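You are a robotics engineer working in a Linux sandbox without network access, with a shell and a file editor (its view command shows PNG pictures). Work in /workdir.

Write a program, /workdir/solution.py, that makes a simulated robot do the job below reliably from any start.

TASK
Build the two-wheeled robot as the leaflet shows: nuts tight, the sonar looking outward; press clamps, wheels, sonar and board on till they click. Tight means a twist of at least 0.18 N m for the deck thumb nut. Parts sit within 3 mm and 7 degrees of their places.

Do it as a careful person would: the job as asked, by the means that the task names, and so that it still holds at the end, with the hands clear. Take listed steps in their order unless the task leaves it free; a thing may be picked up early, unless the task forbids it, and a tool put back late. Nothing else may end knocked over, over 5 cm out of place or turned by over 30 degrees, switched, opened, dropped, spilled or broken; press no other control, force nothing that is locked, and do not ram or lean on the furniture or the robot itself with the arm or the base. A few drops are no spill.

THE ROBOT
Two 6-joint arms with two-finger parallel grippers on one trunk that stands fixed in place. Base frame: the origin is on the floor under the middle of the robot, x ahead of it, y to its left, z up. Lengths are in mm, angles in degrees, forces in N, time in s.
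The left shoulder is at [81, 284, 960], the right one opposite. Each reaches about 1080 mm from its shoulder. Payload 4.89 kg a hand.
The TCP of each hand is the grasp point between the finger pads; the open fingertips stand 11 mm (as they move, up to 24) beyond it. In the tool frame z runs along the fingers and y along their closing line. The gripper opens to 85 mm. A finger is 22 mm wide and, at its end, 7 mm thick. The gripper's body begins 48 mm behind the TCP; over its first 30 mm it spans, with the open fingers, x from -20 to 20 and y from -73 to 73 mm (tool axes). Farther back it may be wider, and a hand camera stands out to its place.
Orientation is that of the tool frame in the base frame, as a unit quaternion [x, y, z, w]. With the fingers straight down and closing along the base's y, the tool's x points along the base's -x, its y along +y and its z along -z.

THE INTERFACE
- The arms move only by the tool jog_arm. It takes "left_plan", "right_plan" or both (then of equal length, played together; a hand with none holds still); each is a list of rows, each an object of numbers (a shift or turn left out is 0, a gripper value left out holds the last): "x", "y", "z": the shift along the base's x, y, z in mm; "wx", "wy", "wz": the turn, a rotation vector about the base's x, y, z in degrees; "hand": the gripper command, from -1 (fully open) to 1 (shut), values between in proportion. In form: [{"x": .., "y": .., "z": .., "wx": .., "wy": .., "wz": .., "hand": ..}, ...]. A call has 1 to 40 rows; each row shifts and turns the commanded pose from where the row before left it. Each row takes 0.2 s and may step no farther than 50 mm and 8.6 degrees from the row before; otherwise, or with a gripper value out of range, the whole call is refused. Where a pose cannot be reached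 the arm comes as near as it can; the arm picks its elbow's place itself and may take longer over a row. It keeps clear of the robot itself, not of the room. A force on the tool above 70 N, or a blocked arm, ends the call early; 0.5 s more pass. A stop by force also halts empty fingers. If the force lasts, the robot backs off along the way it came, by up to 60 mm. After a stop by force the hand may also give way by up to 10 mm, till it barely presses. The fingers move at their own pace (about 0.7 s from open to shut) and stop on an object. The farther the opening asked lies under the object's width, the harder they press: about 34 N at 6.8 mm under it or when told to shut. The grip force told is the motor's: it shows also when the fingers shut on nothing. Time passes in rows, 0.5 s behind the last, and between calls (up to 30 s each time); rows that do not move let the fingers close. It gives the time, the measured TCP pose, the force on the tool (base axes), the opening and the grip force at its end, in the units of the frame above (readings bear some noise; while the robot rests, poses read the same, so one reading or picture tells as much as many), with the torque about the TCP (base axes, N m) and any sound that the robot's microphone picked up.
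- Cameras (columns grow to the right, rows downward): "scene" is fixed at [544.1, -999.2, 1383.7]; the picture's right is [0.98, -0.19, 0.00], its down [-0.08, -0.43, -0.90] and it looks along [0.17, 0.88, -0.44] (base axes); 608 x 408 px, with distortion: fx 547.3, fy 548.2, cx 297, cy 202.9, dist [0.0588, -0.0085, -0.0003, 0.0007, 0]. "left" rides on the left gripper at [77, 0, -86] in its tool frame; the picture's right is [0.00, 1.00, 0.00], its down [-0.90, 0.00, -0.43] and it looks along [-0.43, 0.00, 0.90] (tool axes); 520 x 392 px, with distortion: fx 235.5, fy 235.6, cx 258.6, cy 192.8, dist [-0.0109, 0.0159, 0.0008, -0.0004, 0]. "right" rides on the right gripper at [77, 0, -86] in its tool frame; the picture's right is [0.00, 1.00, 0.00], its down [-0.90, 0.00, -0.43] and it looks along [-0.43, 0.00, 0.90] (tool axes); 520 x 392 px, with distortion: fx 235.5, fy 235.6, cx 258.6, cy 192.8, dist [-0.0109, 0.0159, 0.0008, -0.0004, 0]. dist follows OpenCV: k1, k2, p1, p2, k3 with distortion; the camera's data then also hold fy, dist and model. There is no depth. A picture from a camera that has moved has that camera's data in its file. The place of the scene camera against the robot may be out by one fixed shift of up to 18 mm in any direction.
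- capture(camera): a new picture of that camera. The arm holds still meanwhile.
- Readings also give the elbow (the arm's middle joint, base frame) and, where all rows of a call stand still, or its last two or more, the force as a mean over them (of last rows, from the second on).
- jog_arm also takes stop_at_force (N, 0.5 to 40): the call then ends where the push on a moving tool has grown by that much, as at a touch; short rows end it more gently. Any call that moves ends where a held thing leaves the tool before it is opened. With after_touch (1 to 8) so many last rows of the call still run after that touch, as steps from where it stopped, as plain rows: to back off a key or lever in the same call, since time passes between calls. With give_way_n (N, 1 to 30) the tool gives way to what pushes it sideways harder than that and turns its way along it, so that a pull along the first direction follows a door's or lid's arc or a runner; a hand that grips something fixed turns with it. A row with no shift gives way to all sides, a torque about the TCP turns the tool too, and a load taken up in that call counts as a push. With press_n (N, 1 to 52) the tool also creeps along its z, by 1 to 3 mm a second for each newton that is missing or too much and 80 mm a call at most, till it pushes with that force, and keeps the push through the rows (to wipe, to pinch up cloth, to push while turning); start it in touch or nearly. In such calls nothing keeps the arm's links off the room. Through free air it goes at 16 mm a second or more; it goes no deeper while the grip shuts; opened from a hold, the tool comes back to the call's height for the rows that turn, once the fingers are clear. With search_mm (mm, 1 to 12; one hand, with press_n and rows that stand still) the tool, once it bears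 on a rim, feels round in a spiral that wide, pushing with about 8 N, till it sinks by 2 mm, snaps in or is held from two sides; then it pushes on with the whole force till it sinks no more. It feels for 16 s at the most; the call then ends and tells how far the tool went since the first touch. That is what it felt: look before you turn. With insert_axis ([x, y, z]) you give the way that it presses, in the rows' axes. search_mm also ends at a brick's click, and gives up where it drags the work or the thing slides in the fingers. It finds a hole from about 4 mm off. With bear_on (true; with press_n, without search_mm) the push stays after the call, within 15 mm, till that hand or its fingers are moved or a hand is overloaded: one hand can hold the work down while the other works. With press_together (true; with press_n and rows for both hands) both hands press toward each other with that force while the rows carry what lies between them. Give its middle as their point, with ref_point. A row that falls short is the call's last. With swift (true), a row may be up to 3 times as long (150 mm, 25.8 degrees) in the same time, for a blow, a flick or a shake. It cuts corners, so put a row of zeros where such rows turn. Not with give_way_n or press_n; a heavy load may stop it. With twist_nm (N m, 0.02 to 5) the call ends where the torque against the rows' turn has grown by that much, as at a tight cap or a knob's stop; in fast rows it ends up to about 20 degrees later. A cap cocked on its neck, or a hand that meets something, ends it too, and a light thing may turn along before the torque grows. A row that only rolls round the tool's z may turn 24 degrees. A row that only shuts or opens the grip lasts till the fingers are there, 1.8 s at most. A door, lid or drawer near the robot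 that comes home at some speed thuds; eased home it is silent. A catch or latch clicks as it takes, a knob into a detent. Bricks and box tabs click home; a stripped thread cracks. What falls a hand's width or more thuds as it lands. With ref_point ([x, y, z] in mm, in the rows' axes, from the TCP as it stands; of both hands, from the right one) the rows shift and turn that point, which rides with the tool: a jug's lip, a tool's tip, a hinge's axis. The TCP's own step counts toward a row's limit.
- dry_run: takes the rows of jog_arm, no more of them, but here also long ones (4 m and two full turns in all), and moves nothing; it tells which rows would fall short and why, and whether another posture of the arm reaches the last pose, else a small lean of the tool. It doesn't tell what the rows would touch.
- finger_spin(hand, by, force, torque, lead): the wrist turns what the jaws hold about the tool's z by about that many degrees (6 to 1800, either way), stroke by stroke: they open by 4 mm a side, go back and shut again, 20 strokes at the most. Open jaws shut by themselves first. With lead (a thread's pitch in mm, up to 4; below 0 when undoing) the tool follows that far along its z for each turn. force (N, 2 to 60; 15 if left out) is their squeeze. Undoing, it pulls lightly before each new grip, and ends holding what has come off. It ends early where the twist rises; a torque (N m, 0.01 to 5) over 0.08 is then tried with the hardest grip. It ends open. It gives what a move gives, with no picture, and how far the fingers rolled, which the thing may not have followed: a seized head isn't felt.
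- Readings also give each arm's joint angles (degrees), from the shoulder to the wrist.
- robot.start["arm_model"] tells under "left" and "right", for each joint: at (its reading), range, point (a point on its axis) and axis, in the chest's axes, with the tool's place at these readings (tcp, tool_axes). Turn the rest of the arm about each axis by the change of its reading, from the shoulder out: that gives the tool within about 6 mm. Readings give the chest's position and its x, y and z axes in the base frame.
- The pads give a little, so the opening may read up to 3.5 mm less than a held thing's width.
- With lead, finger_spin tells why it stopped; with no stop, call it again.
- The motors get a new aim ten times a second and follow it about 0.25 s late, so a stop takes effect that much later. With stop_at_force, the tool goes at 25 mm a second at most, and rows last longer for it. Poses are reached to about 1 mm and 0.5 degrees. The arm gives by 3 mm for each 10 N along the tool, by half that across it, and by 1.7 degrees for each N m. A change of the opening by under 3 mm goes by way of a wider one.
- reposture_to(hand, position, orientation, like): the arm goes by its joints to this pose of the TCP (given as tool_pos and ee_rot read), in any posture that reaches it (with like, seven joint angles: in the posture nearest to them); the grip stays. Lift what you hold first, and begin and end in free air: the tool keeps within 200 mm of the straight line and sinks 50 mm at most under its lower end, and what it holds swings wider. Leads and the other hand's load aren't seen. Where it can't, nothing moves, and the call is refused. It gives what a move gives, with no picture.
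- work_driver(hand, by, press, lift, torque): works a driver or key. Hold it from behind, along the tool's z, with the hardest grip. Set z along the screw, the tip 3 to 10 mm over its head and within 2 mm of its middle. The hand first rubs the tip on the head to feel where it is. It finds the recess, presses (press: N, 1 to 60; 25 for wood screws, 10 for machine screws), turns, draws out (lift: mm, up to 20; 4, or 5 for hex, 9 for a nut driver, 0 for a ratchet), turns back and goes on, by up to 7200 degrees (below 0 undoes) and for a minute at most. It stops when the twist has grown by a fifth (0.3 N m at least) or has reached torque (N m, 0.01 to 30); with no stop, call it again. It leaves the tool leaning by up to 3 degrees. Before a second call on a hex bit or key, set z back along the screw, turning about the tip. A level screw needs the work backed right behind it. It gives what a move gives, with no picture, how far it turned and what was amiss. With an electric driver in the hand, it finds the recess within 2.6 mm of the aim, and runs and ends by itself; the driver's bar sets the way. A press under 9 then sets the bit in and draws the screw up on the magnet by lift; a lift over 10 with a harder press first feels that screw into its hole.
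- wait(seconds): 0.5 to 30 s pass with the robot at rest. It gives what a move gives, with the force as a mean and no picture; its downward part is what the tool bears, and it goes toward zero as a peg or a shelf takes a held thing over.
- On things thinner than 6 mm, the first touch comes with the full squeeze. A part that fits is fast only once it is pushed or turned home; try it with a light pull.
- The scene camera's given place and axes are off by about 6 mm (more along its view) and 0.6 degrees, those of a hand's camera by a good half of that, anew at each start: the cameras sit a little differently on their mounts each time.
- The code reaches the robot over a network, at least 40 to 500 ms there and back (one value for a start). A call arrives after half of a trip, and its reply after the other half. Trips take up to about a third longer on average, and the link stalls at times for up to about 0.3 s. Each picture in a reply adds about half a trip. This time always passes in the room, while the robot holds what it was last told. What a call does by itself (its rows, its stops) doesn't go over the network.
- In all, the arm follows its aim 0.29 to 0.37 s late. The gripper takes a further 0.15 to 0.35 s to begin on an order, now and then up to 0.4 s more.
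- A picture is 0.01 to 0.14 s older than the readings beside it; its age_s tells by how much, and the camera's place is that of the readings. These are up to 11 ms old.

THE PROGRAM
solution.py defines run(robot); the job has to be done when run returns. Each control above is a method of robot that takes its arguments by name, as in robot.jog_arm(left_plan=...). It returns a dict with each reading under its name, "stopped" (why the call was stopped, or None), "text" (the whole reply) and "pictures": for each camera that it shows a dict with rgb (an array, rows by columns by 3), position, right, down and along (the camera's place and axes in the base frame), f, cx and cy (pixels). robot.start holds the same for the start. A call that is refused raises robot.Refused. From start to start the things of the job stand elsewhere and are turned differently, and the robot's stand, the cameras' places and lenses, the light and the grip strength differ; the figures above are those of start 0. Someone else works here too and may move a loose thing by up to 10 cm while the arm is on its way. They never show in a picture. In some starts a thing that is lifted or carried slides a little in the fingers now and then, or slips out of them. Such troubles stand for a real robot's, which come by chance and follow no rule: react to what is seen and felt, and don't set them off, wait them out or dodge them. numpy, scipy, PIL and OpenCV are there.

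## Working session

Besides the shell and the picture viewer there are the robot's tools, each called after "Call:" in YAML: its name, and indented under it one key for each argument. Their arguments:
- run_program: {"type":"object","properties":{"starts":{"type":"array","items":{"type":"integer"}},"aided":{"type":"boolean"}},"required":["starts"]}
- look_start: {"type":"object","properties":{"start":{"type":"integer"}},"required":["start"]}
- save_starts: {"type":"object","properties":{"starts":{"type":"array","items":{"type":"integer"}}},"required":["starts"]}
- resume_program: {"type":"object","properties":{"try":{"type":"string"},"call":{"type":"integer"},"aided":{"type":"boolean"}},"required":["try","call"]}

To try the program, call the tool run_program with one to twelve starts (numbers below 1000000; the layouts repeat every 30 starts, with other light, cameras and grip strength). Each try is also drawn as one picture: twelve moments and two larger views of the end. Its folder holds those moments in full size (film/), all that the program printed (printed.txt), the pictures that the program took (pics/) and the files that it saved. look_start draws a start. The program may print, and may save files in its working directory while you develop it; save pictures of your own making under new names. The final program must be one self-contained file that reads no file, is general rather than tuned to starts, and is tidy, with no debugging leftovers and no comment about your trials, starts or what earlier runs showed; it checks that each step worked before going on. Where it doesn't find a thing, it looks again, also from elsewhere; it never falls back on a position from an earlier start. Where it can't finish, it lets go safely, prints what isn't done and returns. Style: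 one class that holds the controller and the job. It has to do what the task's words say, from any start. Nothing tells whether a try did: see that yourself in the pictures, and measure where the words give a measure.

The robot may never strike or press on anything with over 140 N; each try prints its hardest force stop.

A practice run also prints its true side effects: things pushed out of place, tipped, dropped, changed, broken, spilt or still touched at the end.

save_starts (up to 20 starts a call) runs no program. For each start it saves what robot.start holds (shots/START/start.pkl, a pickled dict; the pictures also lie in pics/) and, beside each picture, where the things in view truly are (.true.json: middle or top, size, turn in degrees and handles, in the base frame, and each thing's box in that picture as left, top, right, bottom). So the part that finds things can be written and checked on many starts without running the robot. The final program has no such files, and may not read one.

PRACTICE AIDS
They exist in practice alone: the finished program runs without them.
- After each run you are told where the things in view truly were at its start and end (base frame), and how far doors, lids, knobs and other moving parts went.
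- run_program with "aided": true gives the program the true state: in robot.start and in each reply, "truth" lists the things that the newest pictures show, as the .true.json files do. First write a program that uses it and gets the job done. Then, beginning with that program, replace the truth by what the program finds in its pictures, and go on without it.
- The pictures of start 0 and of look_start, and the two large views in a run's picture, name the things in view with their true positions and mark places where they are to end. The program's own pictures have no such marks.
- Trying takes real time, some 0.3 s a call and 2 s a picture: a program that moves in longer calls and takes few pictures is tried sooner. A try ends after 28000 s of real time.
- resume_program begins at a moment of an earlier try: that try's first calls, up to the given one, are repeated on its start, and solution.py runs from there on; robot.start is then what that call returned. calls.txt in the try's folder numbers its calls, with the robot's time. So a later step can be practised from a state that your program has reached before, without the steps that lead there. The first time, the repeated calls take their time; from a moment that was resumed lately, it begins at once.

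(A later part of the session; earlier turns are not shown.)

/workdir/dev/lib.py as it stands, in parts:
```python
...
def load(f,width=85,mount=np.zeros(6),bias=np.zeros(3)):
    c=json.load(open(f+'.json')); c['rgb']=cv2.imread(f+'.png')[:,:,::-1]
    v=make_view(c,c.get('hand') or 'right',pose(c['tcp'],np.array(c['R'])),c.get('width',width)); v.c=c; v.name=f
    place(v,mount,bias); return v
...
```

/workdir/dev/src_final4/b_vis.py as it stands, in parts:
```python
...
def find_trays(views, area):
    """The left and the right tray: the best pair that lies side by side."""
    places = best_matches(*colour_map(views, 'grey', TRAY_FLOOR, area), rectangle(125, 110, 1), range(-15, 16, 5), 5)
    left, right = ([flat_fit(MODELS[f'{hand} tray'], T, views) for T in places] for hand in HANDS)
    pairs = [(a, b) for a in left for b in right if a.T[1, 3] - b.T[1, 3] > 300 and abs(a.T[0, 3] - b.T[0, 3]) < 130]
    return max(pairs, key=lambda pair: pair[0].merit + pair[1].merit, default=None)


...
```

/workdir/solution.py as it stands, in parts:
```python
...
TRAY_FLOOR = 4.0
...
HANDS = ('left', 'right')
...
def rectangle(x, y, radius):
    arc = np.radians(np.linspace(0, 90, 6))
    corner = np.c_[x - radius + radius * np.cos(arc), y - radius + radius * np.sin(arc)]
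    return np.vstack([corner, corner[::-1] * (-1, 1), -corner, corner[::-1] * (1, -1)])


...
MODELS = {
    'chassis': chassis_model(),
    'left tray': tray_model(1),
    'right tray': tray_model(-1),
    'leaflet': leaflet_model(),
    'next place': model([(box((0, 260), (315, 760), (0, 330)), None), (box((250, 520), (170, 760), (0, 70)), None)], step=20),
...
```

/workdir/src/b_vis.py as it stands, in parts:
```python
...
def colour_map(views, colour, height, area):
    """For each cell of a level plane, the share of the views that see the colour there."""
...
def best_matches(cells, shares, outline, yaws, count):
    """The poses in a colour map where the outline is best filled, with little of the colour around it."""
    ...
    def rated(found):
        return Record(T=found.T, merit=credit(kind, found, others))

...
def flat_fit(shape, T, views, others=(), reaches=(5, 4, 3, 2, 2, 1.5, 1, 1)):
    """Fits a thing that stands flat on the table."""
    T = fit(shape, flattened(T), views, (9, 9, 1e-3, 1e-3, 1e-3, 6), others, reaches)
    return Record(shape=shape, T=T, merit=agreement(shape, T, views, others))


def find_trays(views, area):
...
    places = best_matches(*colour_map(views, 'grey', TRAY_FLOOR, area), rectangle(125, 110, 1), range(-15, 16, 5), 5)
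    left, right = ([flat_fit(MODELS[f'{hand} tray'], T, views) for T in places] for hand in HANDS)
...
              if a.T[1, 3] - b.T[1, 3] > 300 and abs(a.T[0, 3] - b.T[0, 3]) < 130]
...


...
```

```bash
cd /workdir; md5sum solution.py; cp -r src dev/src_final4; python - <<'E'
import pickle, numpy as np
res=pickle.load(open('dev/tray_all.pkl','rb'))
for w in (0,0.05,0.1,0.15):
    margins=[]
    for run,out in res:
        for rows in out:
            P=[(a[0][3]+b[1][3]-w*(i+j),i,j) for i,a in enumerate(rows) for j,b in enumerate(rows) if a[0][1]-b[1][1]>300 and abs(a[0][0]-b[1][0])<130]
            true=max(p[0] for p in P if {p[1],p[2]}=={0,1}); false=max([p[0] for p in P if {p[1],p[2]}!={0,1}],default=-1)
            margins.append((round(float(true-false),2),run[-4:]))
    print(w,sorted(margins)[:6])
E
python - <<'E'
p='/workdir/src/b_vis.py'; s=open(p).read()
old='''    """The left and the right tray: the best pair that lies side by side."""
    places = best_matches(*colour_map(views, 'grey', TRAY_FLOOR, area), rectangle(125, 110, 1), range(-15, 16, 5), 5)
    left, right = ([flat_fit(MODELS[f'{hand} tray'], T, views) for T in places] for hand in HANDS)
    pairs = [(a, b) for a in left for b in right if a.T[1, 3] - b.T[1, 3] > 300 and abs(a.T[0, 3] - b.T[0, 3]) < 130]
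    return max(pairs, key=lambda pair: pair[0].merit + pair[1].merit, default=None)
'''
new='''    """The left and the right tray: the pair side by side that is best borne out by its edges and by its rank in colour."""
    places = best_matches(*colour_map(views, 'grey', TRAY_FLOOR, area), rectangle(125, 110, 1), range(-15, 16, 5), 5)
    left, right = ([flat_fit(MODELS[f'{hand} tray'], T, views) for T in places] for hand in HANDS)
    merits = [(a.merit + b.merit - 0.1 * (i + j), (a, b)) for i, a in enumerate(left) for j, b in enumerate(right)
              if a.T[1, 3] - b.T[1, 3] > 300 and abs(a.T[0, 3] - b.T[0, 3]) < 130]
    return max(merits, key=lambda rated: rated[0])[1] if merits else None
'''
assert s.count(old)==1 or s.count(new)==1
open(p,'w').write(s.replace(old,new))
E
dev/mk.sh final; diff solution.py runs/042_start2016/solution.py; python dev/tray.py runs/042_start2016 | grep -v '^\['
```

```text
5e0b9588d0aac64805eb5e01600a0dec  solution.py
0 [(-0.03, '2016'), (0.07, '2008'), (0.07, '2014'), (0.11, '2002'), (0.13, '2019'), (0.16, '2011')]
0.05 [(0.2, '2002'), (0.22, '2016'), (0.32, '2008'), (0.32, '2014'), (0.41, '2004'), (0.41, '2006')]
0.1 [(0.25, '2002'), (0.47, '2016'), (0.51, '2004'), (0.51, '2006'), (0.54, '2029'), (0.57, '2008')]
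0.15 [(0.3, '2002'), (0.61, '2004'), (0.61, '2006'), (0.64, '2029'), (0.72, '2016'), (0.79, '2006')]
1589 solution.py
689c689
<     """The left and the right tray: the pair side by side that is best borne out by its edges and by its rank in colour."""
---
>     """The left and the right tray: the best pair that lies side by side."""
692,694c692,693
<     merits = [(a.merit + b.merit - 0.1 * (i + j), (a, b)) for i, a in enumerate(left) for j, b in enumerate(right)
<               if a.T[1, 3] - b.T[1, 3] > 300 and abs(a.T[0, 3] - b.T[0, 3]) < 130]
<     return max(merits, key=lambda rated: rated[0])[1] if merits else None
---
>     pairs = [(a, b) for a in left for b in right if a.T[1, 3] - b.T[1, 3] > 300 and abs(a.T[0, 3] - b.T[0, 3]) < 130]
>     return max(pairs, key=lambda pair: pair[0].merit + pair[1].merit, default=None)
4 [(array([689., 146.]), np.float64(0.47)), (array([ 687., -308.]), np.float64(0.45))] 1.938981056213379
16 [(array([689., 146.]), np.float64(0.41)), (array([ 689., -307.]), np.float64(0.39))] 4.9117701053619385
```

Call:
run_program:
  starts: [2046,2038,2044,2032]

```text
start 2046: the program ran to its end; ended at 1872 s after 725 calls; force stops 0; side effects: none; picture: runs/044_start2046/film.png
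truly, at the start (base frame, mm): robot chassis middle [664.0, -83.0, 770.0], turned 90.0 degrees; drive motor middle [625.0, 98.0, 754.0], turned -93.0 degrees; deck pillar middle [697.0, 186.0, 760.0], turned -112.0 degrees; drive motor middle [625.0, -258.0, 754.0], turned -88.0 degrees; deck pillar middle [541.0, -432.0, 756.0], turned 82.0 degrees; battery pack middle [675.0, 117.0, 754.0], turned 85.0 degrees; top deck middle [720.0, 293.0, 753.0], turned 6.0 degrees; motor clamp middle [810.0, -142.0, 754.0], turned -105.0 degrees; motor clamp middle [547.0, -73.0, 754.0], turned -4.0 degrees; drive wheel middle [625.0, 215.0, 770.0], turned 71.0 degrees; drive wheel middle [625.0, -375.0, 770.0], turned 69.0 degrees; deck thumb nut middle [529.0, 64.0, 747.0], turned -144.0 degrees; deck thumb nut middle [632.0, -480.0, 747.0], turned -172.0 degrees; control board middle [814.0, -321.0, 753.0], turned 12.0 degrees; sonar head middle [568.0, -242.0, 755.0], turned -120.0 degrees; first robot tray middle [690.0, 145.0, 747.0], turned -90.0 degrees
truly, at the end (base frame, mm): robot chassis middle [665.0, -85.0, 770.0], turned -89.0 degrees; deck pillar middle [729.0, -83.0, 768.0], turned -117.0 degrees; drive motor middle [666.0, -117.0, 766.0], turned 93.0 degrees; deck pillar middle [629.0, -85.0, 768.0], turned 105.0 degrees; battery pack middle [700.0, -84.0, 762.0], turned 91.0 degrees; top deck middle [678.0, -84.0, 790.0], turned 91.0 degrees; motor clamp middle [665.0, -111.0, 767.0], turned -89.0 degrees; motor clamp middle [664.0, -59.0, 767.0], turned 91.0 degrees; drive wheel middle [664.0, -26.0, 766.0], turned 170.0 degrees; drive wheel middle [666.0, -143.0, 766.0], turned 180.0 degrees; deck thumb nut middle [629.0, -86.0, 796.0], turned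 -154.0 degrees; deck thumb nut middle [729.0, -84.0, 796.0], turned -170.0 degrees; control board middle [678.0, -84.0, 800.0], turned 91.0 degrees; sonar head middle [592.0, -86.0, 771.0], turned -89.0 degrees; second robot tray middle [690.0, -306.0, 747.0], turned -90.0 degrees; first robot tray middle [690.0, 145.0, 747.0], turned -90.0 degrees
Setback: the sonar does not go in.
A nut withstood 0.25 N m.
A nut withstood 0.25 N m.

start 2038: the program ran to its end; ended at 2078 s after 704 calls; force stops 0; side effects: none; picture: runs/044_start2038/film.png
truly, at the start (base frame, mm): robot chassis middle [741.0, -40.0, 770.0], turned -90.0 degrees; drive motor middle [630.0, 91.0, 754.0], turned -94.0 degrees; deck pillar middle [557.0, -144.0, 756.0], turned 7.0 degrees; drive motor middle [617.0, -273.0, 754.0], turned -75.0 degrees; deck pillar middle [647.0, -147.0, 756.0], turned 5.0 degrees; battery pack middle [535.0, 216.0, 750.0], turned -105.0 degrees; top deck middle [772.0, 204.0, 758.0], turned -178.0 degrees; motor clamp middle [567.0, 138.0, 756.0], turned 118.0 degrees; motor clamp middle [764.0, -151.0, 754.0], turned 127.0 degrees; drive wheel middle [629.0, 208.0, 770.0], turned 71.0 degrees; drive wheel middle [641.0, -387.0, 770.0], turned 81.0 degrees; deck thumb nut middle [586.0, 83.0, 751.0], turned 130.0 degrees; deck thumb nut middle [912.0, -354.0, 747.0], turned 82.0 degrees; control board middle [629.0, -505.0, 749.0], turned -129.0 degrees; sonar head middle [557.0, -405.0, 747.0], turned -11.0 degrees; first robot tray middle [694.0, 138.0, 747.0], turned -90.0 degrees
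truly, at the end (base frame, mm): robot chassis middle [637.0, -74.0, 770.0], turned -90.0 degrees; deck pillar middle [601.0, -74.0, 768.0], turned -1.0 degrees; drive motor middle [636.0, -106.0, 766.0], turned 92.0 degrees; deck pillar middle [700.0, -73.0, 768.0], turned -6.0 degrees; battery pack middle [672.0, -74.0, 762.0], turned -90.0 degrees; top deck middle [650.0, -74.0, 790.0], turned -90.0 degrees; motor clamp middle [637.0, -48.0, 767.0], turned 90.0 degrees; motor clamp middle [637.0, -100.0, 767.0], turned -89.0 degrees; drive wheel middle [637.0, -16.0, 766.0], turned 164.0 degrees; drive wheel middle [637.0, -132.0, 766.0], turned 179.0 degrees; deck thumb nut middle [601.0, -75.0, 796.0], turned 79.0 degrees; deck thumb nut middle [701.0, -74.0, 796.0], turned 106.0 degrees; control board middle [650.0, -74.0, 800.0], turned -90.0 degrees; sonar head middle [565.0, -75.0, 770.0], turned -90.0 degrees; second robot tray middle [690.0, -305.0, 747.0], turned -78.0 degrees; first robot tray middle [694.0, 138.0, 747.0], turned -90.0 degrees
Setback: the motor slipped out of the fingers.
A nut withstood 0.25 N m.
Setback: the nut slipped out of the fingers.
A nut withstood 0.25 N m.

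start 2044: the program ran to its end; ended at 1625 s after 659 calls; force stops 0; side effects: none; picture: runs/044_start2044/film.png
truly, at the start (base frame, mm): robot chassis middle [683.0, -76.0, 770.0], turned -90.0 degrees; drive motor middle [575.0, 99.0, 754.0], turned -91.0 degrees; deck pillar middle [682.0, 269.0, 756.0], turned -57.0 degrees; drive motor middle [575.0, -258.0, 754.0], turned -87.0 degrees; deck pillar middle [500.0, -229.0, 756.0], turned 109.0 degrees; battery pack middle [580.0, 16.0, 750.0], turned -179.0 degrees; top deck middle [692.0, 54.0, 758.0], turned 76.0 degrees; motor clamp middle [484.0, 221.0, 754.0], turned 77.0 degrees; motor clamp middle [639.0, -166.0, 754.0], turned 131.0 degrees; drive wheel middle [575.0, 215.0, 770.0], turned 70.0 degrees; drive wheel middle [575.0, -375.0, 770.0], turned 69.0 degrees; deck thumb nut middle [646.0, 344.0, 747.0], turned -166.0 degrees; deck thumb nut middle [519.0, -15.0, 747.0], turned 131.0 degrees; control board middle [656.0, -465.0, 749.0], turned -8.0 degrees; sonar head middle [642.0, -369.0, 751.0], turned 112.0 degrees; first robot tray middle [640.0, 145.0, 747.0], turned -90.0 degrees
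truly, at the end (base frame, mm): robot chassis middle [638.0, -77.0, 770.0], turned -91.0 degrees; deck pillar middle [702.0, -78.0, 768.0], turned -58.0 degrees; drive motor middle [638.0, -109.0, 766.0], turned 92.0 degrees; deck pillar middle [603.0, -76.0, 768.0], turned 114.0 degrees; battery pack middle [673.0, -77.0, 762.0], turned 89.0 degrees; top deck middle [651.0, -77.0, 790.0], turned 89.0 degrees; motor clamp middle [638.0, -103.0, 767.0], turned -92.0 degrees; drive wheel middle [639.0, -19.0, 766.0], turned 156.0 degrees; drive wheel middle [637.0, -135.0, 766.0], turned 174.0 degrees; deck thumb nut middle [702.0, -78.0, 796.0], turned 154.0 degrees; deck thumb nut middle [602.0, -77.0, 796.0], turned 119.0 degrees; control board middle [651.0, -77.0, 800.0], turned 89.0 degrees; sonar head middle [566.0, -76.0, 770.0], turned -91.0 degrees; second robot tray middle [640.0, -305.0, 747.0], turned -90.0 degrees; first robot tray middle [640.0, 145.0, 747.0], turned -90.0 degrees
A nut withstood 0.25 N m.
A nut withstood 0.25 N m.

start 2032: the program ran to its end; ended at 1697 s after 676 calls; force stops 0; side effects: none; picture: runs/044_start2032/film.png
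truly, at the start (base frame, mm): robot chassis middle [865.0, -58.0, 770.0], turned 104.0 degrees; drive motor middle [775.0, 148.0, 754.0], turned -90.0 degrees; deck pillar middle [717.0, -91.0, 756.0], turned 20.0 degrees; drive motor middle [775.0, -208.0, 754.0], turned -88.0 degrees; deck pillar middle [954.0, -222.0, 760.0], turned 42.0 degrees; battery pack middle [684.0, 213.0, 750.0], turned -45.0 degrees; top deck middle [947.0, 303.0, 757.0], turned -63.0 degrees; motor clamp middle [947.0, 118.0, 758.0], turned 93.0 degrees; motor clamp middle [749.0, -282.0, 758.0], turned -80.0 degrees; drive wheel middle [775.0, 265.0, 770.0], turned 70.0 degrees; drive wheel middle [775.0, -325.0, 770.0], turned 69.0 degrees; deck thumb nut middle [787.0, 57.0, 747.0], turned -143.0 degrees; deck thumb nut middle [846.0, -216.0, 751.0], turned -89.0 degrees; control board middle [967.0, -341.0, 752.0], turned 160.0 degrees; sonar head middle [689.0, -14.0, 747.0], turned -134.0 degrees; second robot tray middle [840.0, -255.0, 747.0], turned -90.0 degrees
truly, at the end (base frame, mm): robot chassis middle [727.0, -32.0, 770.0], turned -91.0 degrees; drive motor middle [728.0, 0.0, 766.0], turned 44.0 degrees; deck pillar middle [691.0, -31.0, 768.0], turned 1.0 degrees; deck pillar middle [792.0, -34.0, 768.0], turned 41.0 degrees; battery pack middle [762.0, -33.0, 762.0], turned -92.0 degrees; top deck middle [741.0, -32.0, 790.0], turned -92.0 degrees; motor clamp middle [728.0, -6.0, 767.0], turned 88.0 degrees; motor clamp middle [727.0, -58.0, 767.0], turned 88.0 degrees; drive wheel middle [728.0, 26.0, 766.0], turned 21.0 degrees; drive wheel middle [726.0, -90.0, 766.0], turned 173.0 degrees; deck thumb nut middle [691.0, -31.0, 796.0], turned -132.0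 degrees; deck thumb nut middle [791.0, -33.0, 796.0], turned -79.0 degrees; control board middle [741.0, -32.0, 800.0], turned 89.0 degrees; sonar head middle [655.0, -30.0, 769.0], turned -91.0 degrees
A nut withstood 0.21 N m.
A nut withstood 0.21 N m.
```

```bash
cd /workdir; cmp solution.py runs/044_start2032/solution.py && echo same; cat runs/044_*/printed.txt
```

```text
same
A nut withstood 0.21 N m.
A nut withstood 0.21 N m.
Setback: the motor slipped out of the fingers.
A nut withstood 0.25 N m.
Setback: the nut slipped out of the fingers.
A nut withstood 0.25 N m.
A nut withstood 0.25 N m.
A nut withstood 0.25 N m.
Setback: the sonar does not go in.
A nut withstood 0.25 N m.
A nut withstood 0.25 N m.
```

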